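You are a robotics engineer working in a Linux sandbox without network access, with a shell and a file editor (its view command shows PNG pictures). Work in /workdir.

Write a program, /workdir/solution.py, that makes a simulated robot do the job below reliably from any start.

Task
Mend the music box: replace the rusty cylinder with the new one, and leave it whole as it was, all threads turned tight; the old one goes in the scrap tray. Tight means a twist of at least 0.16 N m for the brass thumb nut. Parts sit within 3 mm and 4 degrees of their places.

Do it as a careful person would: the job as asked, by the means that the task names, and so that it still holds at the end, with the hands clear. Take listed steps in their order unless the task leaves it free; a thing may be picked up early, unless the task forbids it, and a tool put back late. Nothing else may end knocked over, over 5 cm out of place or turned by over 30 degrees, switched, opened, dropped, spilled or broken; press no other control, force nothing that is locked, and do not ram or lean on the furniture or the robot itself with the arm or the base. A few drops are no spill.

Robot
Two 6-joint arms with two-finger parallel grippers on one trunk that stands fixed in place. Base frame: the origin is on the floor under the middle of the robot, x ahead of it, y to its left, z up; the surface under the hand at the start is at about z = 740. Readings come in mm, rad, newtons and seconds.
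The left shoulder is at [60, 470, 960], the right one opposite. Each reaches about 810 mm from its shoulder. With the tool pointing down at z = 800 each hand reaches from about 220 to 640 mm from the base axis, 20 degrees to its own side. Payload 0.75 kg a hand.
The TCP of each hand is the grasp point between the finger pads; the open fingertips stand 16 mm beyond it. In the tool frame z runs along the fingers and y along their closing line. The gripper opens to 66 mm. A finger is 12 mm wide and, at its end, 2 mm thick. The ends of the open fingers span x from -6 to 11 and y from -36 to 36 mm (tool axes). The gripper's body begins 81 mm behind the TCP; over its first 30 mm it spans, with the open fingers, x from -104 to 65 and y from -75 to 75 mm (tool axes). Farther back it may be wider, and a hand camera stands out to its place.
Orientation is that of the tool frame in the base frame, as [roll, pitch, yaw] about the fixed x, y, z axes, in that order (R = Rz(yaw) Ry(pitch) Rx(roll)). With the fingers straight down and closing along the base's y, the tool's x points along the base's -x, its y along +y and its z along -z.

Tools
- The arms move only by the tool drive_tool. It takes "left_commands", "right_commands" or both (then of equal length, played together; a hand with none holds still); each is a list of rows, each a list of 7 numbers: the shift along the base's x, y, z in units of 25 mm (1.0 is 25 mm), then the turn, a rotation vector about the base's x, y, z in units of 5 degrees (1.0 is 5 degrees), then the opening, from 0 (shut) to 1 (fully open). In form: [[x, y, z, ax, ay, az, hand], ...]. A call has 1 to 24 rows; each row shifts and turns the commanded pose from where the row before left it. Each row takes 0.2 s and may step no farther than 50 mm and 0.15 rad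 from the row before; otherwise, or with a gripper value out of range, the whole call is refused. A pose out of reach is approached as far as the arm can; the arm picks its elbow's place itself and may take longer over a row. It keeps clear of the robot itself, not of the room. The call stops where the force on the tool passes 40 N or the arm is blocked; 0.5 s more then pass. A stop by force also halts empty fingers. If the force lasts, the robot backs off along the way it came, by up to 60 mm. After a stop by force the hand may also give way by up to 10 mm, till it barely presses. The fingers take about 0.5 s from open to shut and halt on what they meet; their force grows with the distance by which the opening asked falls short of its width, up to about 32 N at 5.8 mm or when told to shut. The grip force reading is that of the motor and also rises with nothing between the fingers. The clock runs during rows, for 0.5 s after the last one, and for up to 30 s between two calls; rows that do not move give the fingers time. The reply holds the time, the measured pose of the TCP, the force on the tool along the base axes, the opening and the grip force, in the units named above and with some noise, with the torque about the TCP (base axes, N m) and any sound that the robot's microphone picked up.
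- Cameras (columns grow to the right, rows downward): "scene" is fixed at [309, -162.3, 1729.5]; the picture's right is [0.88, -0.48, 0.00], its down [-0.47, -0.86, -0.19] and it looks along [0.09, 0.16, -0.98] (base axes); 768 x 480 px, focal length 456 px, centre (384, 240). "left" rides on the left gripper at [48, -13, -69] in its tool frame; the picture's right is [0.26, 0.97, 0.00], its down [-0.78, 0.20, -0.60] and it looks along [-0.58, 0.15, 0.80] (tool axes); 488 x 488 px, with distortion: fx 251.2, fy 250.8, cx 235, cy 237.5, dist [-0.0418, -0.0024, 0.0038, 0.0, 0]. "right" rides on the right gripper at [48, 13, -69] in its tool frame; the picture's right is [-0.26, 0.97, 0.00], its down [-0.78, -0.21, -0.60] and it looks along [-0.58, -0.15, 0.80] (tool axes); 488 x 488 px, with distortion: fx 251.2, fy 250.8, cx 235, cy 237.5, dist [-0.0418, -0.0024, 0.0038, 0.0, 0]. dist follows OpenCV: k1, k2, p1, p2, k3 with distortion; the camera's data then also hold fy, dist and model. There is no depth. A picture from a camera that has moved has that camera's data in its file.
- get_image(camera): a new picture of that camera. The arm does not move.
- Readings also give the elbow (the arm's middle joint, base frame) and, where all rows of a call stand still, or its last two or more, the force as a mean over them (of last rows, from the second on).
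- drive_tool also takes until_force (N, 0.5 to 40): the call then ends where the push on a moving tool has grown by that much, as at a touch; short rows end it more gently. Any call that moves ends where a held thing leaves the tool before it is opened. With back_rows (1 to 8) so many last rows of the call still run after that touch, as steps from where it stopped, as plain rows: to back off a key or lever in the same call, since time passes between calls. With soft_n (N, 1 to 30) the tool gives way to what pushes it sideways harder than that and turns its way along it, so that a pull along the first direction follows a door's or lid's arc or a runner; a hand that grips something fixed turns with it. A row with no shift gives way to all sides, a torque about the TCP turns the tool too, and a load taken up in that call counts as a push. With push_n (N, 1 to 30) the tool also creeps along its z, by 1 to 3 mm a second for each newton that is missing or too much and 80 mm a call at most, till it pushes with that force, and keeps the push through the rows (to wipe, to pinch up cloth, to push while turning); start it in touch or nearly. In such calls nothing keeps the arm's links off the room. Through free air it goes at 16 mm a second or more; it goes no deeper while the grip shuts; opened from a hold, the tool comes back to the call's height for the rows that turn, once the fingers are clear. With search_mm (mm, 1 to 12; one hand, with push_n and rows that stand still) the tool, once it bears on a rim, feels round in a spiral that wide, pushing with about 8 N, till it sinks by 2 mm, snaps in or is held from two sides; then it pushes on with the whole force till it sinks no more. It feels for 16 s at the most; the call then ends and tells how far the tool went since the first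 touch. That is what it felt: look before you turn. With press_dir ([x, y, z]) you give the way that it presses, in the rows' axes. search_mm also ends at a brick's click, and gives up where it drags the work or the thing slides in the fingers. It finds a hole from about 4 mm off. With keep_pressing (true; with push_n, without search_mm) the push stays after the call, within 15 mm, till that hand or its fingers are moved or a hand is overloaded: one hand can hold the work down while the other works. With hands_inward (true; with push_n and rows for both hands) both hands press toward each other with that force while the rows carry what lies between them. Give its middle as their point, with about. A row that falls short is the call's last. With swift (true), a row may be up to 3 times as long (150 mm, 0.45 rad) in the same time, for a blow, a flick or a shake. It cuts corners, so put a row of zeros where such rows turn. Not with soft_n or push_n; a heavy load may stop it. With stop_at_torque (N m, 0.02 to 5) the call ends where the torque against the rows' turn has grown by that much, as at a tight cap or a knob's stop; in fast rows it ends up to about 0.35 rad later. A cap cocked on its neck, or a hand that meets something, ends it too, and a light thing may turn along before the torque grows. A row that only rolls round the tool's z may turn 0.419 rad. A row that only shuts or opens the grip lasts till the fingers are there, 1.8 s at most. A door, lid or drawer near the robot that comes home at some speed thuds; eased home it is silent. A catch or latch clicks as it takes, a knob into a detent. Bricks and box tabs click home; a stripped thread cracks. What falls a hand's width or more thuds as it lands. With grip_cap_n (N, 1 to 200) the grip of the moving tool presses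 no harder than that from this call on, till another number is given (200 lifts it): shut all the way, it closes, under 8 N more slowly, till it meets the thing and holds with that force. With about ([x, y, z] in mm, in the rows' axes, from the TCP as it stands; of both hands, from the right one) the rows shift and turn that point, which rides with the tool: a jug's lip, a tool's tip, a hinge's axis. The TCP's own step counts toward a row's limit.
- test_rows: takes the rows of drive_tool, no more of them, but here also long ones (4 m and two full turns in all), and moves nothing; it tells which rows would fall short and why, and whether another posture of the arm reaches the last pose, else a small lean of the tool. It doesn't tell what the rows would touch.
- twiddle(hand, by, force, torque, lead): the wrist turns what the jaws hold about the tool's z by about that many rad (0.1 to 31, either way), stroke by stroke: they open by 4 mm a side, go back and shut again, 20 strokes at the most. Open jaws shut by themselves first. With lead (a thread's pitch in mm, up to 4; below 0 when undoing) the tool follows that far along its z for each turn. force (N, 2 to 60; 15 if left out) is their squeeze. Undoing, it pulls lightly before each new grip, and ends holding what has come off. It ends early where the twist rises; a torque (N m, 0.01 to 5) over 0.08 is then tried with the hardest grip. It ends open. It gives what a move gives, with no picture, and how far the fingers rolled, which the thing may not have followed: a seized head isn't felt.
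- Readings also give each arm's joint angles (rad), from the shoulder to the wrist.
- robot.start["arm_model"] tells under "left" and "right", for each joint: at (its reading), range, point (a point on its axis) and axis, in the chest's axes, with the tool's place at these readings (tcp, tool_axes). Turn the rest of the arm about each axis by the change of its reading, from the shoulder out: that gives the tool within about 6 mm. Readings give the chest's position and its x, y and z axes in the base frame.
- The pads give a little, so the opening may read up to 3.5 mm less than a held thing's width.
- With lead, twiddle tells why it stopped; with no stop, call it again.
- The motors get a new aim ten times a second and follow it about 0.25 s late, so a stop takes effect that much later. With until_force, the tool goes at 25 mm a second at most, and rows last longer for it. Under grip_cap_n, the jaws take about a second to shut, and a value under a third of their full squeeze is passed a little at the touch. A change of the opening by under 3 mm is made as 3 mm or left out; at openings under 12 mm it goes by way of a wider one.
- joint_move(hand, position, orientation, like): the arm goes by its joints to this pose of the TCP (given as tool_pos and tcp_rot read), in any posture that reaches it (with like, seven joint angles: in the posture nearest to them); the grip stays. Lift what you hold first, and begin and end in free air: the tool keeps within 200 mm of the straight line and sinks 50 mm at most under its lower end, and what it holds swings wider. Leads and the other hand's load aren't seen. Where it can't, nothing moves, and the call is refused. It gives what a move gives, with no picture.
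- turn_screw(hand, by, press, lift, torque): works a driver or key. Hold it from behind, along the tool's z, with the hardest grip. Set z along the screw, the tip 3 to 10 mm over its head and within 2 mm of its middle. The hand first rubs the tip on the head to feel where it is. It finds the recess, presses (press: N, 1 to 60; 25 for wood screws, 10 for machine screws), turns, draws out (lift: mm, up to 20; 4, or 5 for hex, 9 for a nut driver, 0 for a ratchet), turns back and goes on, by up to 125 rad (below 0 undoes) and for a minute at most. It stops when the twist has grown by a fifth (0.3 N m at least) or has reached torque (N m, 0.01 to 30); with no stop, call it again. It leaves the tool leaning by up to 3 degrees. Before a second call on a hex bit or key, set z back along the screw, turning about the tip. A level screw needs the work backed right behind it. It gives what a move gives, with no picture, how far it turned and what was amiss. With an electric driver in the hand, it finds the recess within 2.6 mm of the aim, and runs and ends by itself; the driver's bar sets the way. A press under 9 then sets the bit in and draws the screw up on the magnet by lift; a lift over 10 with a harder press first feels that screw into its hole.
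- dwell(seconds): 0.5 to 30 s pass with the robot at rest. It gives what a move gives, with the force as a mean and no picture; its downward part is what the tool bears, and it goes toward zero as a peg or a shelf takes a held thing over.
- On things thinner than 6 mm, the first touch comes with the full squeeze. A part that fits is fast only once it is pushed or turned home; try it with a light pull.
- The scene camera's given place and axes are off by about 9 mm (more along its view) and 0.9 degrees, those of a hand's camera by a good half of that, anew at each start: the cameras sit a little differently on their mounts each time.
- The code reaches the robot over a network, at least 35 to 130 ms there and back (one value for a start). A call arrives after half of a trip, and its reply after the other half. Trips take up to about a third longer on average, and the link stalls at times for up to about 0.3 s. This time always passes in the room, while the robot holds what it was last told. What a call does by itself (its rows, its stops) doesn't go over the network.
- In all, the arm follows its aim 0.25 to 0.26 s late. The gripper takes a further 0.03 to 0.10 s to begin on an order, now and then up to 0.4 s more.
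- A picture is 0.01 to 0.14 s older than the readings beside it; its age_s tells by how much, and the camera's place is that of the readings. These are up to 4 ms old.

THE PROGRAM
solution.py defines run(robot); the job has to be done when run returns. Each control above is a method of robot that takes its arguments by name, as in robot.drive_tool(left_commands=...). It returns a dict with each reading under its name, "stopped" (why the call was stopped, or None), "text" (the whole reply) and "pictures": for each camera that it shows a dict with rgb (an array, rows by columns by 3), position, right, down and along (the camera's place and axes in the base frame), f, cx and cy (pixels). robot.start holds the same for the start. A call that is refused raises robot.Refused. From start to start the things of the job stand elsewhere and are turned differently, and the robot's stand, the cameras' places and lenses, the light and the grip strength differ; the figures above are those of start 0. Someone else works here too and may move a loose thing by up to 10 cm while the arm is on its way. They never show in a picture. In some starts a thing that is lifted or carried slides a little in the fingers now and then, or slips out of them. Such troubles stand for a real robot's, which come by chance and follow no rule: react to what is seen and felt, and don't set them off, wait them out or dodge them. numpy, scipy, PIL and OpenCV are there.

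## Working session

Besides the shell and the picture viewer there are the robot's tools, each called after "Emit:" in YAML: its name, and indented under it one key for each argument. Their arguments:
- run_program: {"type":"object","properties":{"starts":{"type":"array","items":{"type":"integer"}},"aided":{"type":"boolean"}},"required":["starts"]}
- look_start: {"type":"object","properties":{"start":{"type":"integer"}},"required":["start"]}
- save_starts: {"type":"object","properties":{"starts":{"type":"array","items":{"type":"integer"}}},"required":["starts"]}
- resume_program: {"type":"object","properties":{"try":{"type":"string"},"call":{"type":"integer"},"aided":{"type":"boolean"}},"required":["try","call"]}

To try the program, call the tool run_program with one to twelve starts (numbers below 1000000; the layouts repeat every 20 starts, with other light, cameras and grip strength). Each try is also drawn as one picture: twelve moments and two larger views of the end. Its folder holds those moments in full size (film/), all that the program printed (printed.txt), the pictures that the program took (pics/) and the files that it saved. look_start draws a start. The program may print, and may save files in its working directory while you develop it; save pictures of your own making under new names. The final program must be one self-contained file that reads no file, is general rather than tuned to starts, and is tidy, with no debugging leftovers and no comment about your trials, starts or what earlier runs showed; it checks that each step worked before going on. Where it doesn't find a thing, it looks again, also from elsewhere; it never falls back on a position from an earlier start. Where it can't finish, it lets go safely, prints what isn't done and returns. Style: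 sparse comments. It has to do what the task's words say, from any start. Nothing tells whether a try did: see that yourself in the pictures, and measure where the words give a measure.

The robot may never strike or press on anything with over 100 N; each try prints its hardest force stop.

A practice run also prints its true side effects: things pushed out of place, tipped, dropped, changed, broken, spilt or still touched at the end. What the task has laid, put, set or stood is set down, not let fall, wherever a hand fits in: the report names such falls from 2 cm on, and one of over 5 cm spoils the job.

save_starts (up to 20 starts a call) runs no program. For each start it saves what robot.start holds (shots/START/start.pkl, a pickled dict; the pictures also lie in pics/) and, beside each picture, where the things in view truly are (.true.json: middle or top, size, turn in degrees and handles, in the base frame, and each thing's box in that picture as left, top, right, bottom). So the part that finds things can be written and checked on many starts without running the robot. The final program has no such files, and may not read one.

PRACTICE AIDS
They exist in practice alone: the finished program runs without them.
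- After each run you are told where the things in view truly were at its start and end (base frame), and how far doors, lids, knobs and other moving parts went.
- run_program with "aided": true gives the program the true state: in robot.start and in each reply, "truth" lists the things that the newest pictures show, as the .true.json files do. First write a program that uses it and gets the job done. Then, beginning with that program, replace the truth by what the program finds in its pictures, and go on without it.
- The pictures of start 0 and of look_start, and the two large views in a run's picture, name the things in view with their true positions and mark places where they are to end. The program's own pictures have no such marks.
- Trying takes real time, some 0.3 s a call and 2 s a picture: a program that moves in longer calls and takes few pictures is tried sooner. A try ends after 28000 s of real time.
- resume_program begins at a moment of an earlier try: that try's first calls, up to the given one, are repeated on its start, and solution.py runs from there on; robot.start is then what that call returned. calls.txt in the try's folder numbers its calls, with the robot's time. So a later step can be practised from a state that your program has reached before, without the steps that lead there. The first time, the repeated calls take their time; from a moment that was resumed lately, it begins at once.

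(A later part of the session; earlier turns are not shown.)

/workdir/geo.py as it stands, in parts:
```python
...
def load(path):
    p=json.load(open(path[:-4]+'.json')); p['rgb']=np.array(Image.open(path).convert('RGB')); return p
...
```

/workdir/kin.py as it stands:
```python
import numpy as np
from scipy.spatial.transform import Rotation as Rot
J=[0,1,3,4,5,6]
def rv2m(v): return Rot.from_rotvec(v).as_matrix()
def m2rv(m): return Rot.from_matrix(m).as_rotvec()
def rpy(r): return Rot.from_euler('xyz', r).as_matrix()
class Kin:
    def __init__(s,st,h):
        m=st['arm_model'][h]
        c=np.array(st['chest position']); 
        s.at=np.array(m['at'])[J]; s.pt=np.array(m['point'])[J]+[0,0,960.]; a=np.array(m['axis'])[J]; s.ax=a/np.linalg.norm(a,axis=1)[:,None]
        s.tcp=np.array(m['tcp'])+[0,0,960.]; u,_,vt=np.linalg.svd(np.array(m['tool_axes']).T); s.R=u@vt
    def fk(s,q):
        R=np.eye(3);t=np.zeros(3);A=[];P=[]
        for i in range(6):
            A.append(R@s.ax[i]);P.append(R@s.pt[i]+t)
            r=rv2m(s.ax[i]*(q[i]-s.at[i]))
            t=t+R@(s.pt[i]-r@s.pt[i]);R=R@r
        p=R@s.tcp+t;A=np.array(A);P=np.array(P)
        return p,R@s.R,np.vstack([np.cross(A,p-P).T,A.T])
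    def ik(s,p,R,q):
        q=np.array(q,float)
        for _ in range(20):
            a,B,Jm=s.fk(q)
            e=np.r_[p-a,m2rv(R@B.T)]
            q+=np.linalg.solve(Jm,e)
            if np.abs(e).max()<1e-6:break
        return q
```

```bash
cd /workdir; mkdir -p src; cat > src/a_base.py <<'EOF'
import itertools

import cv2
import numpy as np
from scipy.spatial.transform import Rotation

MAT_Z = 746.0
MAT_HALF = np.array([180.0, 430.0])
PITCH = 20.0
FULL_OPEN = 66.0
JOINTS = [0, 1, 3, 4, 5, 6]
UP = np.array([0.0, 0.0, 1.0])


class Failed(Exception):
    """A step could not be done."""


def rot(v):
    return cv2.Rodrigues(np.asarray(v, float))[0]


def rotvec(R):
    return Rotation.from_matrix(R).as_rotvec()


def unit(v):
    v = np.asarray(v, float)
    return v / np.maximum(np.linalg.norm(v, axis=-1, keepdims=True), 1e-12)


def wrap(a, period=2 * np.pi):
    return (a + period / 2) % period - period / 2


def nearest_rotation(M):
    u, _, vt = np.linalg.svd(np.asarray(M, float))
    return u @ vt


class Pose:
    def __init__(self, p=(0, 0, 0), R=None):
        self.p = np.array(p, float)
        self.R = np.eye(3) if R is None else np.array(R, float)

    def __mul__(self, other):
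        return Pose(self(other.p), self.R @ other.R)

    def __call__(self, points):
        return np.asarray(points, float) @ self.R.T + self.p

    def inv(self):
        return Pose(-self.p @ self.R, self.R.T)

    def moved(self, d):
        """Shifted by d[:3] and turned about its origin by d[3:], in the outer axes."""
        return Pose(self.p + d[:3], rot(d[3:]) @ self.R if len(d) > 3 else self.R)

    def raised(self, dz):
        return Pose(self.p + dz * UP, self.R)

    def minus(self, other):
        return np.r_[self.p - other.p, rotvec(self.R @ other.R.T)]

    @property
    def yaw(self):
        return np.arctan2(self.R[1, 0], self.R[0, 0])

    @property
    def tilt(self):
        return np.arccos(np.clip(self.R[2, 2], -1, 1))


def flat(x, y, z, yaw=0.0):
    return Pose((x, y, z), rot(yaw * UP))


def hand_down(p, heading, lean=0.0):
    """Tool pose with the camera looking along heading; lean swings the fingers that way."""
    return Pose(p, rot(heading * UP) @ rot([0, -lean, 0]) @ np.diag([-1.0, 1.0, -1.0]))


class View:
    """A picture with its lens and the camera's pose."""

    def __init__(self, picture):
        self.rgb = np.asarray(picture['rgb'], np.uint8)
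        self.f = np.array([picture['f'], picture.get('fy', picture['f'])], float)
        self.c = np.array([picture['cx'], picture['cy']], float)
        self.dist = np.array(picture.get('dist', np.zeros(5)), float)
        axes = np.array([picture['right'], picture['down'], picture['along']], float).T
        self.given = self.pose = Pose(picture['position'], nearest_rotation(axes))
        self.smooth = cv2.GaussianBlur(self.rgb.astype(np.float32), (0, 0), 0.8)
        self.free = np.ones(self.rgb.shape[:2], bool)
        self.tool = None

    def project(self, points):
        q = (np.asarray(points, float) - self.pose.p) @ self.pose.R
        xy = q[..., :2] / np.maximum(q[..., 2:], 1e-3)
        x, y = xy[..., 0], xy[..., 1]
        r2 = np.minimum(x * x + y * y, 4.0)
        k1, k2, p1, p2, k3 = self.dist
        g = 1 + r2 * (k1 + r2 * (k2 + r2 * k3))
        u = x * g + 2 * p1 * x * y + p2 * (r2 + 2 * x * x)
        v = y * g + p1 * (r2 + 2 * y * y) + 2 * p2 * x * y
        return np.clip(np.stack([u, v], -1) * self.f + self.c, -1e4, 1e4)

    def rays(self, uv):
        """Rays through pixels, in the camera's axes."""
        uv = np.asarray(uv, float)
        K = np.array([[self.f[0], 0, self.c[0]], [0, self.f[1], self.c[1]], [0, 0, 1]])
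        n = cv2.undistortPointsIter(uv.reshape(-1, 1, 2), K, self.dist, None, None, (3, 20, 1e-8))
        return np.concatenate([n.reshape(uv.shape), np.ones(uv.shape[:-1] + (1,))], -1)

    def on_level(self, uv, z):
        d = self.rays(uv) @ self.pose.R.T
        return self.pose.p + d * ((z - self.pose.p[2]) / np.minimum(d[..., 2], -1e-3))[..., None]

    def sees(self, uv, margin=3):
        h, w = self.free.shape
        u, v = uv[..., 0], uv[..., 1]
        inside = (u >= margin) & (u < w - margin) & (v >= margin) & (v < h - margin)
        return inside & self.free[np.clip(v, 0, h - 1).astype(int), np.clip(u, 0, w - 1).astype(int)]

    def sample(self, uv, image=None):
        image = self.smooth if image is None else image
        m = uv.reshape(-1, uv.shape[-2], 2).astype(np.float32)
        out = cv2.remap(image, m[..., 0], m[..., 1], cv2.INTER_LINEAR, borderMode=cv2.BORDER_REPLICATE)
        return out.reshape(uv.shape[:-1] + image.shape[2:])


def is_blue(c):
    r, g, b = c[..., 0], c[..., 1], c[..., 2]
    return (b > 1.2 * r + 2) & (b > 1.12 * g) & (g > 0.98 * r) & (b > 25)


def grid_points(view):
    """Points on the mat's printed lines: rays and normals of the planes through the lines."""
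    f = view.rgb.astype(np.float32)
    g = cv2.GaussianBlur(np.log(f[..., :2].mean(2) + 12), (0, 0), 1.3)
    gx, gy = cv2.Sobel(g, -1, 1, 0) / 8, cv2.Sobel(g, -1, 0, 1) / 8
    xx, yy, xy = cv2.Sobel(g, -1, 2, 0) / 4, cv2.Sobel(g, -1, 0, 2) / 4, cv2.Sobel(g, -1, 1, 1) / 4
    root = np.hypot((xx - yy) / 2, xy)
    across, along = root - (xx + yy) / 2, np.abs((xx + yy) / 2 + root)
    angle = 0.5 * np.arctan2(-2 * xy, yy - xx)
    nx, ny = np.cos(angle), np.sin(angle)
    t = (gx * nx + gy * ny) / np.maximum(across, 1e-9)
    blue = is_blue(cv2.GaussianBlur(f, (0, 0), 1.5)) & view.free
    blue = cv2.erode(blue.astype(np.uint8), np.ones((5, 5), np.uint8), borderValue=0) > 0
    if blue.sum() < 500:
        return np.zeros((0, 3)), np.zeros((0, 3))
    ok = blue & (across > 3 * np.median(along[blue])) & (along < 0.6 * across)
    ok &= (np.abs(t * nx) <= 0.55) & (np.abs(t * ny) <= 0.55)
    field = np.dstack([np.cos(2 * angle), np.sin(2 * angle), np.ones_like(g)]) * (ok * across)[..., None]
    field = cv2.GaussianBlur(field, (0, 0), 2.5)
    ok &= np.hypot(field[..., 0], field[..., 1]) > 0.75 * field[..., 2]
    _, labels, stats, _ = cv2.connectedComponentsWithStats(ok.astype(np.uint8))
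    v, u = np.nonzero(ok & (stats[labels, 4] >= 5))
    if len(u) < 10:
        return np.zeros((0, 3)), np.zeros((0, 3))
    a = 0.5 * np.arctan2(field[v, u, 1], field[v, u, 0])
    uv = np.c_[u + (t * nx)[v, u], v + (t * ny)[v, u]]
    rays = view.rays(uv)
    return rays, unit(np.cross(rays, view.rays(uv + np.c_[-np.sin(a), np.cos(a)])))


def search_grid(rays, normals, guess):
    """Coarse camera pose from the lines' directions and spacing, nearest to the guess."""
    R = guess.R
    keep = unit(rays @ R.T)[:, 2] < -0.35
    rays, normals = rays[keep], normals[keep]
    rows = np.arange(len(rays))
    for scale in (0.2, 0.15, 0.1, 0.07, 0.05, 0.04, 0.04, 0.04):
        N = normals @ R.T
        k = (np.abs(N[:, 1]) < np.abs(N[:, 0])).astype(int)
        e, J = N[rows, k], np.cross(N, np.eye(3)[k])
        w = 1 / (1 + (e / scale) ** 2) ** 2
        R = rot(-np.linalg.solve(J.T @ (J * w[:, None]) + np.eye(3), J.T @ (w * e))) @ R
    D = unit(rays @ R.T)
    slope, w = D[rows, 1 - k] / -D[:, 2], D[:, 2] ** 4 * (np.abs(e) < 0.12)
    heights = guess.p[2] - MAT_Z + np.arange(-35, 35, 0.5)
    Z = np.array([np.exp(2j * np.pi * heights[:, None] * slope[k != j] / PITCH) @ w[k != j] for j in (0, 1)])
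    i = np.abs(Z).sum(0).argmax()
    xy = guess.p[:2] + wrap(-np.angle(Z[:, i]) * PITCH / (2 * np.pi) - guess.p[:2], PITCH)
    return Pose((*xy, heights[i] + MAT_Z), R)


def fit_grid(rays, normals, pose, prior, prior_info, focal):
    """Refines a camera pose on the grid; gives it with its information and the inliers."""
    N = normals @ pose.R.T
    keep = (unit(rays @ pose.R.T)[:, 2] < -0.3) & (np.abs(N[:, :2]).min(1) < 0.15)
    rays, k = rays[keep], (np.abs(N[keep, 1]) > np.abs(N[keep, 0])).astype(int)
    if len(rays) < 60:
        return pose, np.zeros((6, 6)), 0, 0.0
    rows = np.arange(len(rays))
    for scale in (6, 4, 3, 2, 1.5, 1, 0.7, 0.5, 0.5, 0.5):
        D, h = rays @ pose.R.T, pose.p[2] - MAT_Z
        line = np.round((pose.p[k] - h * D[rows, k] / D[:, 2]) / PITCH) * PITCH
        N = np.zeros((len(rays), 3))
        N[rows, k], N[:, 2] = h, line - pose.p[k]
        gain = focal / np.linalg.norm((N @ pose.R)[:, :2], axis=1)
        e = (N * D).sum(1) * gain
        J = np.c_[np.zeros((len(rays), 2)), D[rows, k], np.cross(D, N)]
        J[rows, k] = -D[:, 2]
        J *= gain[:, None]
        spacing = -PITCH * D[:, 2] * gain
        w = 0.25 * (spacing > 6) / (1 + (e / np.clip(spacing / 6, 0.3, scale)) ** 2) ** 2
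        info, pull = J.T @ (J * w[:, None]), J.T @ (w * e)
        pose = pose.moved(-np.linalg.solve(info + prior_info, pull + prior_info @ pose.minus(prior)))
    inliers = np.abs(e) < 0.8
    return pose.moved(-np.linalg.solve(info + 0.02 * prior_info, pull)), info, inliers.sum(), inliers.mean()


def mat_offset(views):
    """Whole grid steps by which to shift these views so that the mat's middle is the origin."""
    xs, ys = np.arange(-398, 400, 4.0), np.arange(-798, 800, 4.0)
    X, Y = np.meshgrid(xs, ys, indexing='ij')
    votes = np.zeros(X.shape)
    for view in views:
        P = np.dstack([X, Y, np.full_like(X, MAT_Z)])
        uv = view.project(P)
        c = view.sample(uv)
        seen = view.sees(uv) & (unit(P - view.pose.p)[..., 2] < -0.45)
        wood = (c[..., 0] > 1.15 * c[..., 2]) & (c[..., 0] > 70)
        votes += seen * (1.0 * is_blue(c) - 0.7 * wood)
    total = cv2.integral(votes)
    a, b = (MAT_HALF / 2).astype(int)
    score = total[a:, b:] - total[:-a, b:] - total[a:, :-b] + total[:-a, :-b]
    i, j = np.meshgrid(np.arange(score.shape[0]), np.arange(score.shape[1]), indexing='ij')
    cx, cy = xs[0] - 2 + 4 * i + MAT_HALF[0], ys[0] - 2 + 4 * j + MAT_HALF[1]
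    best = np.unravel_index(score.argmax(), score.shape)
    return -PITCH * np.round(np.array([cx[best], cy[best] - PITCH / 2]) / PITCH), score[best] * 16
EOF
cat > src/b_arm.py <<'EOF'
CAMERA_MOUNT = {
    'left': Pose((47.5, -12.8, -70.0), nearest_rotation(
        [[0.255, -0.776, -0.577], [0.967, 0.205, 0.152], [0.0, -0.596, 0.803]])),
    'right': Pose((47.5, 12.8, -69.2), nearest_rotation(
        [[-0.256, -0.776, -0.576], [0.967, -0.205, -0.154], [0.001, -0.596, 0.803]])),
}
# Errors of an arm: joint zeros, foot, camera mount, sag, and a remainder that depends on the posture.
ERROR_SD = np.r_[0.015, 0.01, 0.01, 0.06, 0.03, 0.04, 8, 8, 4, 0.004, 0.006, 0.02,
                 5, 5, 5, 0.007, 0.007, 0.007, 0.005, 0.005, 0.5, 0.5, 0.4, 0.0015, 0.0015, 0.001]
FRICTION_BAND = np.array([3.2, 12.0, 9.0, 2.0, 3.5, 3.0]) * 1e-3
LEAST_STEP = np.array([1.0, 3.0, 3.0, 1.5, 1.5, 1.5]) * 1e-3
# Outlines of an open finger's end: the tip's edge, the pad's front edge, the back.
FINGER_FAR = [((-1.5, 0.6, 16), (6.5, 0.6, 16.1)), ((-3.5, 0.6, 13), (-10.1, 0.6, -20)),
              ((8.5, -0.7, 14), (12.4, 7.8, -5))]
FINGER_NEAR = [((-1.5, 0.6, 16), (6.8, 0.6, 16.2)), ((-3.3, 0.6, 13), (-5.7, 0.6, -20)),
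               ((8.7, 0.25, 14), (12.6, 8.5, -5))]


class Arm:
    def __init__(self, cell, name):
        self.cell, self.name = cell, name
        start = cell.reading
        model = start['arm_model'][name]
        chest = Pose(start['chest position'], nearest_rotation(np.array(start['chest axes']).T))
        self.zero = np.array(model['at'])[JOINTS]
        self.limits = np.array(model['range'])[JOINTS]
        self.points = chest(np.array(model['point'])[JOINTS])
        self.axes = unit(np.array(model['axis'])[JOINTS]) @ chest.R.T
        self.home = chest * Pose(model['tcp'], nearest_rotation(np.array(model['tool_axes']).T))
        self.errors, self.cov = np.zeros(26), np.diag(ERROR_SD ** 2)
        self.q = self.zero.copy()
        self.bias = np.zeros(6)
        self.read()
        self.q_aim, self.q_seen = self.q.copy(), self.q.copy()
        self.band_middle, self.band = np.zeros(6), FRICTION_BAND.copy()
        self.grip = 1.0

    def get(self, what):
        return self.cell.reading[f'{self.name}_{what}']

    @property
    def opening(self):
        return float(self.get('opening'))

    def read(self):
        self.read_pose = Pose(self.get('tool_pos'), Rotation.from_euler('xyz', self.get('tcp_rot')).as_matrix())
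        self.q = self.solve(self.read_pose.moved(self.bias), np.array(self.get('joint angles'))[JOINTS], self.chain)

    def chain(self, q):
        """Nominal tool pose in the base frame, and its Jacobian."""
        link, axes, points = Pose(), [], []
        for axis, point, angle in zip(self.axes, self.points, q - self.zero):
            axes.append(link.R @ axis)
            points.append(link(point))
            R = rot(axis * angle)
            link = link * Pose(point - R @ point, R)
        tool, axes = link * self.home, np.array(axes)
        return tool, np.vstack([np.cross(axes, tool.p - np.array(points)).T, axes.T])

    def true_chain(self, q, errors=None):
        """True tool pose in the mat's frame, and its Jacobian."""
        x = self.errors if errors is None else errors
        lever = self.chain(q)[1][2] / 400
        tool, J = self.chain(q + x[:6] + np.r_[0, x[18:20] * lever[1:3], 0, 0, 0])
        foot = Pose(self.points[1])
        frame = self.cell.base * foot.moved(x[6:12]) * foot.inv()
        return (frame * tool).moved(x[20:]), np.vstack([frame.R @ J[:3], frame.R @ J[3:]])

    def mount(self, errors=None):
        return CAMERA_MOUNT[self.name].moved((self.errors if errors is None else errors)[12:18])

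    @property
    def pose(self):
        return self.true_chain(self.q)[0]

    @property
    def foot(self):
        return self.cell.base(self.points[1] + self.errors[6:9])[:2]

    def solve(self, pose, q, chain):
        q = q.copy()
        for _ in range(40):
            tool, J = chain(q)
            e = pose.minus(tool)
            if np.abs(e * [1, 1, 1, 200, 200, 200]).max() < 0.005:
                break
            W = np.array([1, 1, 1, 200, 200, 200])[:, None] * J
            step = np.linalg.solve(W.T @ W + 20 * np.eye(6), W.T @ (e * [1, 1, 1, 200, 200, 200]))
            q += step / max(1.0, np.abs(step).max() / 0.4)
            q[2] = max(q[2], 0.1)
        return q

    def joints_for(self, pose):
        """Joint readings that bring the true tool to this pose, or None if out of reach."""
        out = pose.p[:2] - self.foot
        side = -1 if self.name == 'left' else 1
        turn = side * wrap(np.arctan2(out[1], out[0]) - self.cell.base.yaw)
        seed = np.array([turn, 0.5, 1.5, 0.0, 1.1, turn])
        tool, J = self.true_chain(seed)
        seed[5] += wrap(pose.yaw - tool.yaw) * np.sign(J[5, 5])
        q = self.solve(pose, seed, self.true_chain)
        q[5] = wrap(q[5])
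        miss = pose.minus(self.true_chain(q)[0])
        inside = np.all(q > self.limits[:, 0] + 0.06) and np.all(q < self.limits[:, 1] - 0.06)
        return q if inside and q[2] > 0.4 and np.linalg.norm(miss[:3]) < 0.5 else None

    def call(self, method, **arguments):
        self.cell.reading = getattr(self.cell.robot, method)(**arguments)
        for arm in self.cell.arms:
            arm.read()
        return self.cell.reading

    def drive(self, rows, **options):
        rows = [[float(v) for v in row] + [float(self.grip)] for row in rows]
        return self.call('drive_tool', **{f'{self.name}_commands': rows}, **options)

    def rest(self, rows=2, **options):
        return self.drive(np.zeros((rows, 6)), **options)

    def follow(self, path, **options):
        """Plays commanded poses (base frame); tells why it stopped, if it did."""
        before, aim, stopped = self.q.copy(), self.chain(self.q_aim)[0], None
        for i in range(0, len(path), 24):
            part = path[i:i + 24]
            rows = [b.minus(a) / np.r_[[25.0] * 3, [np.radians(5)] * 3] for a, b in zip([aim] + part, part)]
            stopped = self.drive(rows, **options)['stopped']
            if stopped:
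                self.q_aim = self.q + self.band_middle
                return stopped
            for aim in part[3::4] + part[-1:]:
                self.q_aim = self.solve(aim, self.q_aim, self.chain)
        moved, lag = self.q - before, self.q_aim - self.q
        slid = np.abs(moved) > 2 * LEAST_STEP
        self.band_middle = np.where(slid, lag - self.band * np.sign(moved),
                                    np.clip(self.band_middle, lag - self.band, lag + self.band))
        return None

    def steer(self, goal, step=25.0, turn=0.13, **options):
        """Goes straight to these joint readings, leading each joint by its friction."""
        change = goal - self.q
        lead = self.band_middle + self.band * np.sign(change) * (np.abs(change) > LEAST_STEP / 2)
        a, b = self.chain(self.q)[0], self.chain(goal)[0]
        sweep = np.linalg.norm(b.minus(a)[3:]) if abs(change[5]) < 2 else np.abs(change[[0, 4, 5]]).sum()
        n = int(np.ceil(max(np.linalg.norm(b.p - a.p) / step, sweep / turn, 1)))
        pace = np.r_[0.4, np.ones(n - 1), 0.5, 0.15] if n > 2 else np.ones(n)
        path, q = [], self.q
        for t in np.cumsum(pace) / pace.sum():
            between = self.q + t * change
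            q = self.solve(Pose(a.p + t * (b.p - a.p), self.chain(between)[0].R), between, self.chain)
            path.append(self.chain(q + lead)[0])
        return self.follow(split_steps(self.chain(self.q_aim)[0], path), **options)

    def move(self, pose, **options):
        goal = self.joints_for(pose)
        if goal is None:
            raise Failed(f'the {self.name} hand cannot reach {np.round(pose.p)}')
        return self.steer(goal, **options)

    def settle(self, pose, tolerance=(0.4, 0.4, 1.5, 0.008, 0.008, 0.004), tries=8):
        """Works the tool onto a pose, moving only the joints that can take the small steps."""
        scale = np.array(tolerance)
        for _ in range(tries):
            tool, J = self.true_chain(self.q)
            e, J = pose.minus(tool) / scale, J / scale[:, None]
            if np.abs(e).max() < 1:
                return True
            best = (np.inf, None)
            for chosen in itertools.product((False, True), repeat=6):
                chosen, step = np.array(chosen), np.zeros(6)
                if chosen.any():
                    step[chosen] = np.linalg.lstsq(J[:, chosen], e, rcond=None)[0]
                    step = np.sign(step) * np.maximum(np.abs(step), LEAST_STEP)
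                    cost = np.sum((e - J @ step) ** 2) + np.sum((J * LEAST_STEP * chosen * 0.5) ** 2)
                    best = min(best, (cost, step), key=lambda item: item[0])
            if self.steer(self.q + best[1]):
                return False
        return np.abs(pose.minus(self.pose) / scale).max() < 1

    def set_grip(self, width, **options):
        self.grip = float(np.clip(width / FULL_OPEN, 0, 1))
        self.rest(1, **options)

    def absorb(self, H, residual, noise):
        gain = self.cov @ H.T @ np.linalg.inv(H @ self.cov @ H.T + noise)
        self.errors += gain @ residual
        self.cov -= gain @ H @ self.cov
        self.cov = (self.cov + self.cov.T) / 2

    def camera(self, q, errors=None):
        return self.true_chain(q, errors)[0] * self.mount(errors)

    def camera_slopes(self, q):
        pose = self.camera(q)
        return np.array([self.camera(q, self.errors + 1e-3 * s).minus(pose) for s in np.diag(ERROR_SD)]).T / (
            1e-3 * ERROR_SD)

    def snap(self):
        view = View(self.cell.robot.get_image(camera=self.name)['pictures'][self.name])
        tool = view.given * CAMERA_MOUNT[self.name].inv()
        view.q = self.solve(tool, self.q, self.chain)
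        self.bias += 0.3 * (tool.minus(self.read_pose) - self.bias)
        self.q = view.q.copy()
        return view

    def learn(self, view, measured, info):
        noise = np.linalg.inv(info + 1e-9 * np.eye(6)) + np.diag([0.1, 0.1, 0.1, 4e-4, 4e-4, 4e-4]) ** 2
        errors, cov = self.errors.copy(), self.cov.copy()
        for _ in range(2):
            H = self.camera_slopes(view.q)
            residual = measured.minus(self.camera(view.q)) + H @ (self.errors - errors)
            self.errors, self.cov = errors.copy(), cov.copy()
            self.absorb(H, residual, noise)

    def look(self):
        """Takes a picture, finds the camera's true pose on the mat's grid, and learns from it."""
        view = self.snap()
        keep = np.exp(-np.linalg.norm(view.q - self.q_seen) / 0.6 - 0.03)
        fade = np.r_[np.ones(20), np.full(6, keep)]
        self.errors *= fade
        self.cov = self.cov * np.outer(fade, fade) + np.diag((1 - fade ** 2) * ERROR_SD ** 2)
        self.cov[[6, 7, 11], [6, 7, 11]] += np.array([0.05, 0.05, 1e-4]) ** 2
        self.q_seen = view.q
        guess, H = self.camera(view.q), self.camera_slopes(view.q)
        spread = H @ self.cov @ H.T + np.diag([1.5, 1.5, 1.5, 0.005, 0.005, 0.005]) ** 2
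        rays, normals = grid_points(view)
        fit = (guess, None, 0, 0.0)
        if len(rays) > 100:
            fit = fit_grid(rays, normals, guess, guess, np.linalg.inv(spread), view.f[0])
            if fit[3] < 0.8 and len(rays) > 500:
                coarse = search_grid(rays, normals, guess)
                other = fit_grid(rays, normals, coarse, guess, np.linalg.inv(spread) / 25, view.f[0])
                fit = max(fit, other, key=lambda item: item[2])
        measured, info, count, share = fit
        view.on_grid = count > 100 and share > 0.7
        view.stat = (count, share, measured.minus(guess))
        if view.on_grid:
            jump = measured.minus(guess)
            if jump @ np.linalg.solve(H @ self.cov @ H.T + np.linalg.inv(info + 1e-9 * np.eye(6)), jump) > 40:
                self.cov[20:, 20:] += np.diag(jump ** 2)
            self.learn(view, measured, info)
        view.tool = self.true_chain(view.q)[0]
        view.pose = view.tool * self.mount()
        view.opening = self.opening
        return view

    def calibrate_mount(self, view):
        """Finds where the camera sits on the hand from the outlines of the open fingers."""
        grey = np.log(view.smooth.mean(2) + 25)
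        points, owners = [], []
        for side in (1, -1):
            lines = FINGER_NEAR if (side < 0) == (self.name == 'left') else FINGER_FAR
            for (a, b), n in zip(lines, (8, 24, 20)):
                points.append((np.linspace(a, b, n) + [0, self.opening / 2, 0]) * [1, side, 1])
                owners.append([3, side * (self.opening / 2 + 2), 4])

        def outline(shift):
            view.pose = self.mount().moved(shift)
            uv = [view.project(p) for p in points]
            normals = [unit((a[-1] - a[0])[::-1] * [-1, 1]) for a in uv]
            normals = [n * np.sign(n @ (a.mean(0) - view.project(o))) for n, a, o in zip(normals, uv, owners)]
            return np.vstack(uv), np.vstack([np.tile(n, (len(a), 1)) for n, a in zip(normals, uv)])

        world_pose = view.pose
        uv, normals = outline(np.zeros(3))
        slopes = np.stack([outline(d)[0] - uv for d in np.eye(3)], -1)
        shifts = np.array(list(itertools.product(np.arange(-15, 15.1, 1.0), repeat=3)))
        moved = uv[::3] + np.einsum('nij,sj->sni', slopes[::3], shifts)
        contrast = view.sample(moved + 2 * normals[::3], grey) - view.sample(moved - 2 * normals[::3], grey)
        shift = shifts[np.clip(contrast, -0.3, 0.3).mean(1).argmax()]
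        for reach in (5, 3, 2, 2):
            uv, normals = outline(shift)
            J = np.stack([((outline(shift + d)[0] - uv) * normals).sum(1) for d in np.eye(3)], -1)
            steps = np.arange(-reach, reach + 0.01, 0.25)
            profile = view.sample(uv[:, None] + steps[:, None] * normals[:, None]).mean(2)
            slope = cv2.GaussianBlur(np.gradient(profile, axis=1), (9, 1), 2)
            e = steps[slope.argmax(1)]
            w = (slope.max(1) > 1) / (1 + (e / (0.3 * reach)) ** 2) ** 2
            shift = shift + np.linalg.solve(J.T @ (J * w[:, None]) + 0.01 * np.eye(3), J.T @ (w * e))
        view.pose = world_pose
        good = (np.abs(e) < 0.8) & (slope.max(1) > 1)
        self.mount_stat = (self.mount().p + shift, good.mean())
        if min(good[:52].mean(), good[52:].mean()) < 0.6:
            return False
        self.absorb(np.eye(26)[12:15], shift, np.diag([0.3, 0.25, 0.4]) ** 2)
        return True


def split_steps(start, path):
    out = []
    for pose in path:
        d = pose.minus(start)
        n = int(np.ceil(max(np.linalg.norm(d[:3]) / 48, np.linalg.norm(d[3:]) / 0.145, 1)))
        out += [start.moved(d * (i + 1) / n) for i in range(n)]
        start = pose
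    return out


class Cell:
    """The robot with its two arms, located on the mat. The mat's grid is the world frame."""

    def __init__(self, robot):
        self.robot, self.reading = robot, robot.start
        self.base = Pose((-400, -40, 0))
        self.arms = []
        self.left, self.right = Arm(self, 'left'), Arm(self, 'right')
        self.arms = [self.left, self.right]

    def locate(self):
        """Looks at the mat with each hand, finds its outline, and calibrates the hand cameras."""
        views = []
        for arm, side in ((self.left, 1), (self.right, -1)):
            for x, y, z in ((290, 270, 1040), (300, 200, 1060), (260, 330, 1060), (330, 300, 1000)):
                arm.move(self.base * hand_down((x, side * y + 40, z), 0, -0.2))
                arm.rest()
                view = arm.snap()
                rays, normals = grid_points(view)
                if len(rays) < 500:
                    continue
                guess = arm.camera(view.q)
                view.pose, info, count, share = fit_grid(
                    rays, normals, search_grid(rays, normals, guess), guess, np.eye(6) * 1e-3, view.f[0])
                shift, area = mat_offset([view])
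                if share < 0.8 or area < 40000:
                    continue
                view.pose = view.pose.moved(np.r_[shift, 0])
                if arm is self.left:
                    self.base = self.base.moved(np.r_[view.pose.p[:2] - guess.p[:2], 0])
                elif np.abs(view.pose.p - guess.p).max() > 60:
                    continue
                if arm.calibrate_mount(view):
                    arm.learn(view, view.pose, info)
                    arm.q_seen, view.opening = view.q, arm.opening
                    view.tool = arm.true_chain(view.q)[0]
                    views.append(view)
                    break
            else:
                raise Failed(f'the {arm.name} hand does not find the craft board')
        return views
EOF
cat > dev.py <<'EOF'
# development loader: executes src/*.py in one namespace
import glob,os,pickle,numpy as np
np.set_printoptions(precision=2,suppress=True,linewidth=200)
for _f in sorted(glob.glob('/workdir/src/*.py')):
    exec(compile(open(_f).read(),_f,'exec'),globals())
VIEWS=[]
_look=Arm.look
def _dlook(self,tag=''):
    v=_look(self); v.tag=tag; v.hand=self.name; VIEWS.append(v)
    d={k:x for k,x in v.__dict__.items() if k!='smooth'}
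    os.makedirs('views',exist_ok=True); pickle.dump(d,open('views/%03d.pkl'%(len(VIEWS)-1),'wb'))
    return v
Arm.look=_dlook
def loadview(f):
    v=View.__new__(View); v.__dict__.update(pickle.load(open(f,'rb')))
    v.smooth=cv2.GaussianBlur(v.rgb.astype(np.float32),(0,0),0.8); return v
def deg(d): return np.r_[d[:3],np.degrees(d[3:])]
def truth_mat(truth):
    b=[x for x in truth if 'board' in x['name']][0]
    B=flat(*b['centre'][:2],0,np.radians(b['yaw']+90))*Pose((0,-10,0))
    out={}
    for x in truth:
        if 'centre' in x: out.setdefault(x['name'],B.inv()*flat(*x['centre'],np.radians(x['yaw'])))
    return B,out
def save(a,path):
    cv2.imwrite(path,np.ascontiguousarray(a[...,::-1]))
EOF
cat > solution.py <<'EOF'
import sys; sys.path.insert(0,'/workdir')
from dev import *
def run(robot):
    B,T=truth_mat(robot.start['truth'])
    cell=Cell(robot); vs=cell.locate()
    print('base',cell.base.p,B.inv().p, [a.mount_stat for a in cell.arms],[deg(v.pose.minus(B.inv()*v.given)) for v in vs])
    a=cell.left
    rng=np.random.default_rng(0)
    for k in range(6):
        P=hand_down((rng.uniform(-130,60),rng.uniform(370,400),850),rng.uniform(-1,1))
        if k==0: a.move(P.raised(100))
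        a.move(P); e0=deg(a.pose.minus(P)); t=cell.reading['t']
        ok=a.settle(P); e1=deg(a.pose.minus(P)); t=cell.reading['t']-t
        v=a.look(); print('move',e0,'settle',ok,e1,round(t,1),'look',v.stat[:2],deg(v.stat[2]))
        for dz in (25,40,48):
            a.move(P.raised(-dz)); print('    down',deg(a.pose.minus(P.raised(-dz))), a.band_middle*1000)
    for op in (66,26):
        P=hand_down((-60,380,775),0)
        a.move(P.raised(30)); a.set_grip(op); a.look(); a.move(P); a.settle(P); a.look()
        s=a.move(P.raised(-25),step=2,until_force=4); v=a.look()
        print(op,s,deg(v.tool.minus(P)),'tips',v.tool([[3,op/2,16],[3,-op/2,16]]),a.get('force'),deg(v.stat[2])); 
        r=a.rest(4); print(r['text']); v=a.look(); print('tips',v.tool([[3,op/2,16],[3,-op/2,16]]),a.get('force'))
        a.move(P); print(deg(a.pose.minus(P)),a.band_middle*1000)
    a.move(P.raised(150))
EOF
```

```text
(no output)
```

Emit:
run_program:
  starts: [2]
  aided: true

```text
start 2: the program ran to its end; ended at 97 s after 109 calls; force stops 0; side effects: none; picture: runs/005_start2/film.png
truly, at the start (base frame, mm): walnut music box case middle [450.0, 34.0, 788.0], turned -86.0 degrees; new cylinder middle [313.0, -199.0, 760.0], turned 167.0 degrees; steel bridge middle [462.0, 46.0, 830.0], turned -86.0 degrees; glazed cover middle [450.0, 45.0, 832.0], turned -86.0 degrees; brass thumb nut middle [456.0, 127.0, 836.0], turned -86.0 degrees; brass thumb nut middle [467.0, -36.0, 836.0], turned -86.0 degrees; rusty cylinder middle [462.0, 46.0, 815.0], turned -86.0 degrees; scrap tray top [444.0, -223.0, 750.0], turned -90.0 degrees; scrap tray middle [444.0, -223.0, 759.0], turned -90.0 degrees; blue craft board middle [362.0, 39.0, 755.0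], turned -90.0 degrees; music box leaflet middle [667.0, -32.0, 873.0], turned -89.0 degrees
truly, at the end (base frame, mm): walnut music box case middle [450.0, 34.0, 788.0], turned -86.0 degrees; new cylinder middle [313.0, -199.0, 760.0], turned 167.0 degrees; steel bridge middle [462.0, 46.0, 830.0], turned -86.0 degrees; glazed cover middle [450.0, 45.0, 832.0], turned -86.0 degrees; brass thumb nut middle [467.0, -36.0, 836.0], turned -86.0 degrees; rusty cylinder middle [462.0, 46.0, 815.0], turned -86.0 degrees; scrap tray top [444.0, -223.0, 750.0], turned -90.0 degrees; scrap tray middle [444.0, -223.0, 759.0], turned -90.0 degrees; blue craft board middle [362.0, 39.0, 755.0], turned -90.0 degrees
 commanded pose now lies on the row's line, as far along as the tool got [ -1.27   0.67 -15.49   0.16  -0.43   0.42] tips [[-64.39 413.69 743.58]
 [-63.91 347.69 743.4 ]] [-0.6, 0.4, 10.6] [-0.46 -0.42 -0.32  0.22 -0.14  0.04]
t: 79.9
left_tool_pos: [304.3, 406.9, 761.9]
left_tcp_rot: [3.115, 0.026, 3.07]
left_force: [-0.7, -0.2, 7.6]
left_mean force: [-0.74, 0.28, 8.13]
left_torque: [0.28, 0.1, 0.04]
left_opening: 66.0
left_finger_force: 0.0
left_joint angles: [0.278, 0.243, 0.0, 2.494, -0.084, 0.387, 0.284]
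left_elbow: [184.9, 434.0, 1237.1]
right_tool_pos: [287.8, -232.4, 1044.0]
right_tcp_rot: [3.136, -0.201, 3.139]
right_force: [1.0, 0.0, -0.9]
right_mean force: [0.08, 0.41, -0.09]
right_torque: [-0.04, -0.02, -0.01]
right_opening: 66.0
right_finger_force: 0.0
right_joint angles: [0.724, -0.005, 0.0, 1.646, 0.136, 1.649, 0.726]
right_elbow: [103.0, -432.0, 1260.0]
left joints allow a turn about the tool's z of: [3.316, -2.793]
chest position: [-0.2, -0.1, 960.1]
chest axes: [[1.0, 0.0, 0.0001], [0.0, 1.0, 0.0001], [-0.0001, -0.0001, 1.0]]
tips [[-64.44 413.68 743.56]
 [-63.96 347.68 743.37]] [-0.7, -0.2, 7.6]
[ 0.04  0.17 -0.43  0.17  0.11 -0.16] [  8.25   9.98  -9.61 -18.26  -6.02  24.73]
26 stopped in row 11 (left hand): the force on the tool changed by as much as was asked; the commanded pose now lies on the row's line, as far along as the tool got [  1.77   0.31 -15.24  -0.09  -0.03   0.61] tips [[-61.36 393.25 743.74]
 [-61.08 367.25 743.78]] [-2.6, -0.9, 7.9] [ 0.02 -0.73 -0.08  0.31  0.07 -0.02]
t: 94.2
left_tool_pos: [307.5, 406.6, 762.0]
left_tcp_rot: [3.119, 0.021, 3.075]
left_force: [-2.1, 0.7, 2.4]
left_mean force: [-2.96, 0.05, 4.82]
left_torque: [0.04, -0.04, 0.02]
left_opening: 25.8
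left_finger_force: 0.1
left_joint angles: [0.272, 0.248, 0.0, 2.48, -0.07, 0.4, 0.271]
left_elbow: [187.1, 434.9, 1236.0]
right_tool_pos: [287.9, -232.5, 1044.1]
right_tcp_rot: [3.136, -0.199, 3.139]
right_force: [-0.1, -0.8, -0.8]
right_mean force: [0.04, 0.21, 0.14]
right_torque: [0.0, 0.01, 0.02]
right_opening: 66.0
right_finger_force: 0.0
right_joint angles: [0.723, -0.007, 0.0, 1.646, 0.136, 1.649, 0.724]
right_elbow: [103.0, -432.0, 1260.0]
left joints allow a turn about the tool's z of: [3.316, -2.793]
chest position: [-0.1, -0.0, 960.1]
chest axes: [[1.0, 0.0, 0.0], [0.0, 1.0, 0.0], [0.0, 0.0, 1.0]]
tips [[-61.18 393.18 743.78]
 [-60.9  367.18 743.79]] [-2.1, 0.7, 2.4]
[ 1.26  0.04 -0.18 -0.15 -0.34 -0.05] [  7.07   8.95 -14.59 -18.5    0.09  29.25]
```

```bash
cd /workdir; grep -v '^right_\|^chest\|^left_\(elbow\|joint\)' runs/005_start2/printed.txt | head -60
```

```text
base [-358.6   -26.95    0.  ] [-362.  -29.    0.] [(array([ 43.17, -12.11, -72.97]), np.float64(0.9038461538461539)), (array([ 45.26,  15.32, -75.92]), np.float64(0.7692307692307693))] [array([ 3.4 ,  2.05,  5.5 , -3.26,  2.12,  0.86]), array([ 6.01, -1.76,  5.08,  0.86,  0.44,  2.17])]
move [-2.02 -0.57  1.01 -0.51  0.16 -0.32] settle True [-0.17 -0.07  0.35 -0.27 -0.22 -0.03] 5.3 look (np.int64(4697), np.float64(0.972463768115942)) [-2.82  1.17 -1.83 -0.75  0.06  0.27]
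    down [-0.76 -0.25  0.31 -0.45  0.08  0.12] [ 16.81   8.99  -4.3  -36.44 -23.28  41.73]
    down [ 0.68  0.13 -0.48 -0.06 -0.15 -0.13] [ 18.04   7.45  -4.37 -37.11 -18.77  45.78]
    down [-0.13 -0.16 -0.09  0.04 -0.16 -0.  ] [ 16.61   8.55  -6.74 -37.11 -14.91  42.74]
move [ 1.4   1.36  3.96  1.04 -1.82 -0.07] settle False [-0.3   0.4  -0.89 -0.32 -0.26 -0.08] 6.1 look (np.int64(2573), np.float64(0.9376822157434402)) [-1.04 -3.41 -1.78  0.31 -0.22  0.08]
    down [-0.43 -1.08  0.42  0.19 -0.2   0.42] [ -6.56  33.81 -15.14   7.42 -18.69 -19.18]
    down [ 0.26  1.07 -0.73 -0.1   0.11 -0.59] [  1.78  29.68 -14.95   3.6  -16.13   2.66]
    down [-0.59  0.05 -0.14  0.03  0.15  0.18] [  1.39  29.12 -15.21   3.28 -18.01  -0.66]
move [ 2.33 -1.66 -4.68 -0.72  0.04  0.32] settle True [-0.06  0.17  0.49  0.09  0.18 -0.12] 1.5 look (np.int64(3337), np.float64(0.986986098787341)) [ 0.39 -0.45  0.13  0.11  0.14 -0.08]
    down [-2.56  0.52 -1.75  0.13  0.2  -0.09] [  8.53  14.71 -20.42 -13.98   4.49  15.16]
    down [-0.15 -0.49 -0.31 -0.02  0.27 -0.04] [  7.61  11.77 -17.51 -15.88  -0.01  15.16]
    down [ 0.44  0.49  0.48 -0.05  0.18  0.08] [ 10.46  11.07 -13.7  -18.22  -6.08  18.44]
move [ 1.34 -1.01 -0.83 -0.04  0.66  0.04] settle False [-0.13 -0.44  0.04 -0.21 -0.03 -0.16] 6.2 look (np.int64(4053), np.float64(0.9902272172000978)) [-0.02  0.5  -0.42 -0.15 -0.03  0.02]
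    down [-0.53  0.43 -0.25  0.1  -0.35  0.25] [  8.99   3.43  -7.15 -21.64 -17.11  27.27]
    down [ 0.14  0.36 -0.2  -0.11 -0.11  0.14] [ 10.96   3.78  -7.15 -23.94 -13.7   28.42]
    down [-1.37 -0.52 -0.96 -0.16  0.28  0.26] [ 10.96   2.26  -7.15 -28.98 -14.62  28.42]
move [-0.16  0.68 -0.67  1.05 -0.85 -0.28] settle False [ 0.62 -0.05  0.37  0.22  0.17  0.14] 6.2 look (np.int64(4202), np.float64(0.9666436622958362)) [ 0.12 -0.8  -0.12  0.04  0.05 -0.05]
    down [-1.13 -0.83 -0.05 -0.11 -0.02 -0.2 ] [  0.36  12.12 -17.09  -4.68   1.54   3.1 ]
    down [ 0.5   0.23 -0.26 -0.07 -0.1  -0.01] [  1.85  11.3  -16.98  -6.03   4.16   5.77]
    down [-0.73 -0.34 -0.43 -0.05  0.25 -0.01] [  1.85   9.77 -16.5   -8.78   1.11   7.71]
move [ 2.53  0.18  6.25 -0.3  -0.91 -0.52] settle False [ 0.14  0.14  0.5   0.28  0.6  -0.17] 6.2 look (np.int64(3387), np.float64(0.9803183791606368)) [-0.31  0.25 -0.26 -0.02 -0.03 -0.01]
    down [ 1.05 -0.97  0.05 -0.15  0.18 -0.01] [  6.15  16.83  -4.27 -17.02 -19.2   22.52]
    down [-0.33  0.11  1.04 -0.14  0.06  0.27] [  8.82  21.72  -4.23 -21.78 -24.59  24.48]
    down [-1.57 -0.44 -0.7  -0.1  -0.39 -0.01] [  5.34  26.01 -14.56 -21.98 -11.54  21.38]
66 stopped in row 12 (left hand): the force on the tool changed by as much as was asked; the commanded pose now lies on the row's line, as far along as the tool got [ -1.27   0.67 -15.49   0.16  -0.43   0.42] tips [[-64.39 413.69 743.58]
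 [-63.91 347.69 743.4 ]] [-0.6, 0.4, 10.6] [-0.46 -0.42 -0.32  0.22 -0.14  0.04]
t: 79.9
left_tool_pos: [304.3, 406.9, 761.9]
left_tcp_rot: [3.115, 0.026, 3.07]
left_force: [-0.7, -0.2, 7.6]
left_mean force: [-0.74, 0.28, 8.13]
left_torque: [0.28, 0.1, 0.04]
left_opening: 66.0
left_finger_force: 0.0
left joints allow a turn about the tool's z of: [3.316, -2.793]
tips [[-64.44 413.68 743.56]
 [-63.96 347.68 743.37]] [-0.7, -0.2, 7.6]
[ 0.04  0.17 -0.43  0.17  0.11 -0.16] [  8.25   9.98  -9.61 -18.26  -6.02  24.73]
26 stopped in row 11 (left hand): the force on the tool changed by as much as was asked; the commanded pose now lies on the row's line, as far along as the tool got [  1.77   0.31 -15.24  -0.09  -0.03   0.61] tips [[-61.36 393.25 743.74]
 [-61.08 367.25 743.78]] [-2.6, -0.9, 7.9] [ 0.02 -0.73 -0.08  0.31  0.07 -0.02]
t: 94.2
left_tool_pos: [307.5, 406.6, 762.0]
left_tcp_rot: [3.119, 0.021, 3.075]
left_force: [-2.1, 0.7, 2.4]
left_mean force: [-2.96, 0.05, 4.82]
left_torque: [0.04, -0.04, 0.02]
left_opening: 25.8
left_finger_force: 0.1
left joints allow a turn about the tool's z of: [3.316, -2.793]
tips [[-61.18 393.18 743.78]
 [-60.9  367.18 743.79]] [-2.1, 0.7, 2.4]
[ 1.26  0.04 -0.18 -0.15 -0.34 -0.05] [  7.07   8.95 -14.59 -18.5    0.09  29.25]
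```

```bash
cd /workdir
python3 -c "
from kin import *
import pickle
np.set_printoptions(precision=0,suppress=True,linewidth=200)
for i in (2,):
  st,log=pickle.load(open(f'runs/004_start{i}/log.pkl','rb'))
  for L in log:
    h=L['h'];k=Kin(st,h); r=L['rd']
    if L['rd'][h+'_opening']<60: continue
    q=np.array(r[h+'_joint angles'])[J]
    p,R,_=k.fk(q)
    qc=k.ik(L['cmd'],L['Rc'],q); qm=k.ik(np.array(r[h+'_tool_pos']),rpy(r[h+'_tcp_rot']),q)
    print(h[0],L['cmd'],(p-r[h+'_tool_pos']).round(1).tolist(),'cmd-q',1000*(qc-q),'ik-q',1000*(qm-q))
"
```

```text
l [292. 389. 960.] [0.1, 0.2, 0.1] cmd-q [  8.  -1.   6.  -5. -10.  12.] ik-q [-0.  1. -0.  1.  1. -2.]
l [292. 389. 810.] [-0.1, 0.2, 0.0] cmd-q [ 10.  28.  -5.  -8. -12.  17.] ik-q [ 0.  1. -1.  1.  0. -2.]
l [292. 389. 810.] [0.6, -0.1, -0.1] cmd-q [ 15.  15.  -0. -22. -32.  31.] ik-q [ 0. -2.  2.  0. -1. -0.]
l [292. 389. 810.] [-0.8, 0.0, -0.5] cmd-q [ 11.  15.  -7. -16.  -7.  30.] ik-q [-1. -1. -2.  1.  1. -0.]
l [292. 389. 810.] [-0.1, -0.1, 0.1] cmd-q [ -7.  17.  -9.  22. -13. -29.] ik-q [-0. -0.  1. -1. -2. -0.]
l [292. 389. 810.] [-0.0, 0.3, -0.0] cmd-q [  8.  17. -10. -16. -10.  21.] ik-q [ 1. -0.  0.  0. -0. -1.]
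l [292. 389. 810.] [0.3, -0.1, 0.0] cmd-q [  8.  19. -10. -13.  -8.  23.] ik-q [-0.  0. -0.  1.  2. -1.]
l [292. 389. 960.] [0.7, 0.5, 0.1] cmd-q [ 10.  -0.  -7. -10.  -8.  16.] ik-q [ 2. -1.  2.  1. -0.  1.]
l [330. 100. 930.] [0.2, -0.1, 0.5] cmd-q [ -1.  14. -25.  -1.  14.   4.] ik-q [ 0.  1.  0. -0.  0.  2.]
l [430. 120. 930.] [-0.5, 0.2, -0.2] cmd-q [  1.  17. -37.   8.  18.   1.] ik-q [-1. -0. -0.  1. -2.  0.]
l [430. 200. 930.] [0.1, 0.1, 0.3] cmd-q [  6. -21.   3. -14.  -6.   5.] ik-q [ 0.  1. -0.  0. -0. -0.]
l [300.  -0. 930.] [-0.4, -0.3, -0.1] cmd-q [ -7.  -9.  10.  16. -23.  -2.] ik-q [-0. -1.  1. -1. -1.  1.]
l [380. 300. 930.] [0.1, -0.3, 0.7] cmd-q [  9. -22.  19. -15. -31.  17.] ik-q [-1.  2.  0.  1.  0.  0.]
l [ 330.  300. 1000.] [0.2, -0.2, 0.0] cmd-q [ 7. -7.  0. -7.  0. 13.] ik-q [ 0. -1.  1. -0.  0. -1.]
r [262. -61. 960.] [-0.2, 0.3, 0.6] cmd-q [-0.  2. -0.  4. -6.  3.] ik-q [-0.  0.  2. -1. -1.  0.]
r [262. -61. 830.] [0.2, 0.4, 0.0] cmd-q [-5. 15. -1.  4. -6. -6.] ik-q [ 0. -1.  2. -1. -1. -0.]
r [262. -61. 830.] [-0.8, -0.0, 0.3] cmd-q [  5.   7.  -4. -21. -15.  17.] ik-q [-1.  2. -2. -2.  1. -0.]
r [262. -61. 830.] [-0.3, 0.8, 0.7] cmd-q [ -2.   6. -10.   8.   8.  -6.] ik-q [-1.  1.  1. -1.  0. -1.]
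r [262. -61. 830.] [-0.4, 0.2, 0.1] cmd-q [ -9.   2.   2.  25. -24. -15.] ik-q [-1. -0.  1.  0. -1.  0.]
r [262. -61. 830.] [-0.0, -0.2, -0.1] cmd-q [ -2.   2. -12.   3.   6.  -3.] ik-q [-0.  0. -0.  1. -1. -0.]
r [262. -61. 830.] [-0.3, 0.2, -0.4] cmd-q [ -2.   2. -14.   6.  12.  -1.] ik-q [-1. -1.  1. -0. -0. -0.]
r [262. -61. 960.] [-0.3, 0.1, 0.1] cmd-q [ -2. -14. -13.   6.   8.   1.] ik-q [-1. -1.  1. -0. -2. -0.]
r [ 330. -100.  930.] [0.2, 0.6, 0.1] cmd-q [ 1.  8.  5.  1. -0. -2.] ik-q [-0. -1.  1. -0.  1. -1.]
r [ 430. -120.  930.] [0.1, -0.3, -0.2] cmd-q [  5.  10. -19.  -9.   6.   4.] ik-q [ 1. -0. -0. -0. -0.  2.]
r [ 430. -200.  930.] [-0.0, 0.3, -0.1] cmd-q [ -9. -18.   5.  13.  -4.  -2.] ik-q [-0. -1.  1. -1. -1.  0.]
r [300.   0. 930.] [-0.0, 0.1, 0.1] cmd-q [ -9. -14.  20.  17. -30.  -5.] ik-q [-0.  1. -0.  0.  1.  0.]
r [ 380. -300.  930.] [0.3, -0.0, 0.3] cmd-q [  6. -21.  20. -18. -33.  10.] ik-q [ 1.  0.  1. -0. -0.  0.]
r [ 330. -300. 1000.] [0.3, 0.1, 0.5] cmd-q [ 3. -9.  4. -7. -3.  8.] ik-q [-1.  1.  1.  2.  1. -1.]
```

```bash
cd /workdir; python3 -c "
from kin import *
import pickle
from scipy.optimize import least_squares
np.set_printoptions(precision=1,suppress=True,linewidth=200)
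for i in (0,1,2,9,11,17):
  st,log=pickle.load(open(f'runs/004_start{i}/log.pkl','rb'))
  for h in ('left','right'):
    k=Kin(st,h); Ls=[L for L in log if L['h']==h and L['rd'][h+'_opening']>60]
    Q=np.array([k.ik(np.array(L['rd'][h+'_tool_pos']),rpy(L['rd'][h+'_tcp_rot']),np.array(L['rd'][h+'_joint angles'])[J]) for L in Ls])
    dq=np.diff(np.vstack([k.at,Q]),axis=0); sg=np.sign(dq)*(np.abs(dq)>.03); 
    def res(x,full=False):
        lag=np.array([k.ik(L['cmd']+x[:3],L['Rc']@rv2m(x[3:6]/1000),q)-q for L,q in zip(Ls,Q)])*1000
        r=(lag-sg*x[6:12]-np.r_[0,x[12],x[13],0,0,0])
        if full: return lag
        return np.r_[(r*(0.2+np.abs(sg))).ravel(),x[:3]*.1]
    x=least_squares(res,np.zeros(14)).x
    R0=rpy(st[h+'_tcp_rot'])
    print(i,h[0],'dp',x[:3],'dr',x[3:6],'to-down',1000*m2rv(R0.T@np.diag([-1.,1,-1])),'band',x[6:12],'c',x[12:],'rms',res(x)[:-3].reshape(-1,6).std(0))
"
```

```text
0 l dp [0.1 0.1 6.3] dr [ 16.7 -11.4  -0. ] to-down [ 12.6 -10.   -1.7] band [-0.2  9.2  8.4  2.1  1.5  4.1] c [-12.1  -8.9] rms [2.2 4.8 3.2 1.  1.7 5.2]
0 r dp [-1.1 -0.4  7.6] dr [-14.2  -9.9  -0.9] to-down [ -8.6 -10.    6.6] band [-0.4 13.5  7.1 -2.6  4.5  3.1] c [-17.8  -4.5] rms [2.  2.2 4.1 0.3 3.6 3. ]
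1 l dp [-0.1 -0.7  7.6] dr [ 17.5 -13.2  -0. ] to-down [ 12.6 -12.   -1.7] band [ 1.9  7.2 11.2  3.5  3.2  3.8] c [-13.7  -8.8] rms [2.7 5.7 3.2 1.  4.2 2.9]
1 r dp [0.7 1.4 7. ] dr [-19.7 -13.6  -1.3] to-down [-12.6  -9.    3.6] band [ 1.7 11.3  9.4  5.6  5.2  7. ] c [-14.5 -10.8] rms [2.2 2.6 4.5 0.6 3.  4.4]
2 l dp [-1.4  0.5  6.8] dr [ 16.7 -12.9   0.9] to-down [11.6 -9.  -1.6] band [ 0.8 10.   8.5  3.9  2.3  5.4] c [-19.7  -2.7] rms [2.4 3.5 2.4 0.8 1.8 3.2]
2 r dp [0.6 1.6 6.7] dr [-13.4 -12.7  -2.4] to-down [-12.6 -11.    3.7] band [ 0.1 10.2  9.9  1.3  4.7  2.8] c [-13.9 -10.9] rms [2.1 3.  1.5 0.4 3.  2.7]
9 l dp [-78.5  61.2  47.3] dr [  42.6 -241.9  108.1] to-down [11.6 -5.  -3.6] band [193.5 101.   90.4 126.2  42.5 334.6] c [-513.3  448.7] rms [228.  123.7 182.5  81.  125.3 525.8]
9 r dp [-25.9 -67.8  29.5] dr [ 21.9 -37.1 -27.5] to-down [-11.6 -11.    5.7] band [ 43.8  10.6 -17.8  13.5   7.4  20. ] c [-236.8  233.5] rms [30.8 27.  47.1  5.1 40.7 97.3]
11 l dp [ 5.9 18.2  9.8] dr [-21.2 -33.1  58.7] to-down [ 12.6 -11.   -3.7] band [ 20.6  23.1  25.7 -18.1  25.2  32.3] c [-33.3   9.4] rms [ 22.   18.8  30.   17.9  26.  147.5]
11 r dp [1.8 0.5 9.5] dr [-15.6 -12.3   0.1] to-down [-11.6  -7.    3.6] band [ 0.8 12.1  5.7  0.6  5.   2.2] c [-12.2 -12.8] rms [3.  3.7 3.  0.5 3.2 5.3]
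17 l dp [-65.5  49.9  47. ] dr [  27.5 -238.8  105.1] to-down [13.6 -7.  -3.6] band [182.2 105.7 104.7 122.8  60.4 330.1] c [-451.2  387.7] rms [219.1 125.4 182.8  80.3 121.8 535. ]
17 r dp [-17.2 -55.8  25.6] dr [ 15.8 -27.7 -31. ] to-down [-12.6  -5.    1.6] band [16.5 10.2 -5.4  9.1  6.9 28.8] c [-187.3  183.7] rms [52.7 24.  46.6  3.8 33.3 86.8]
```

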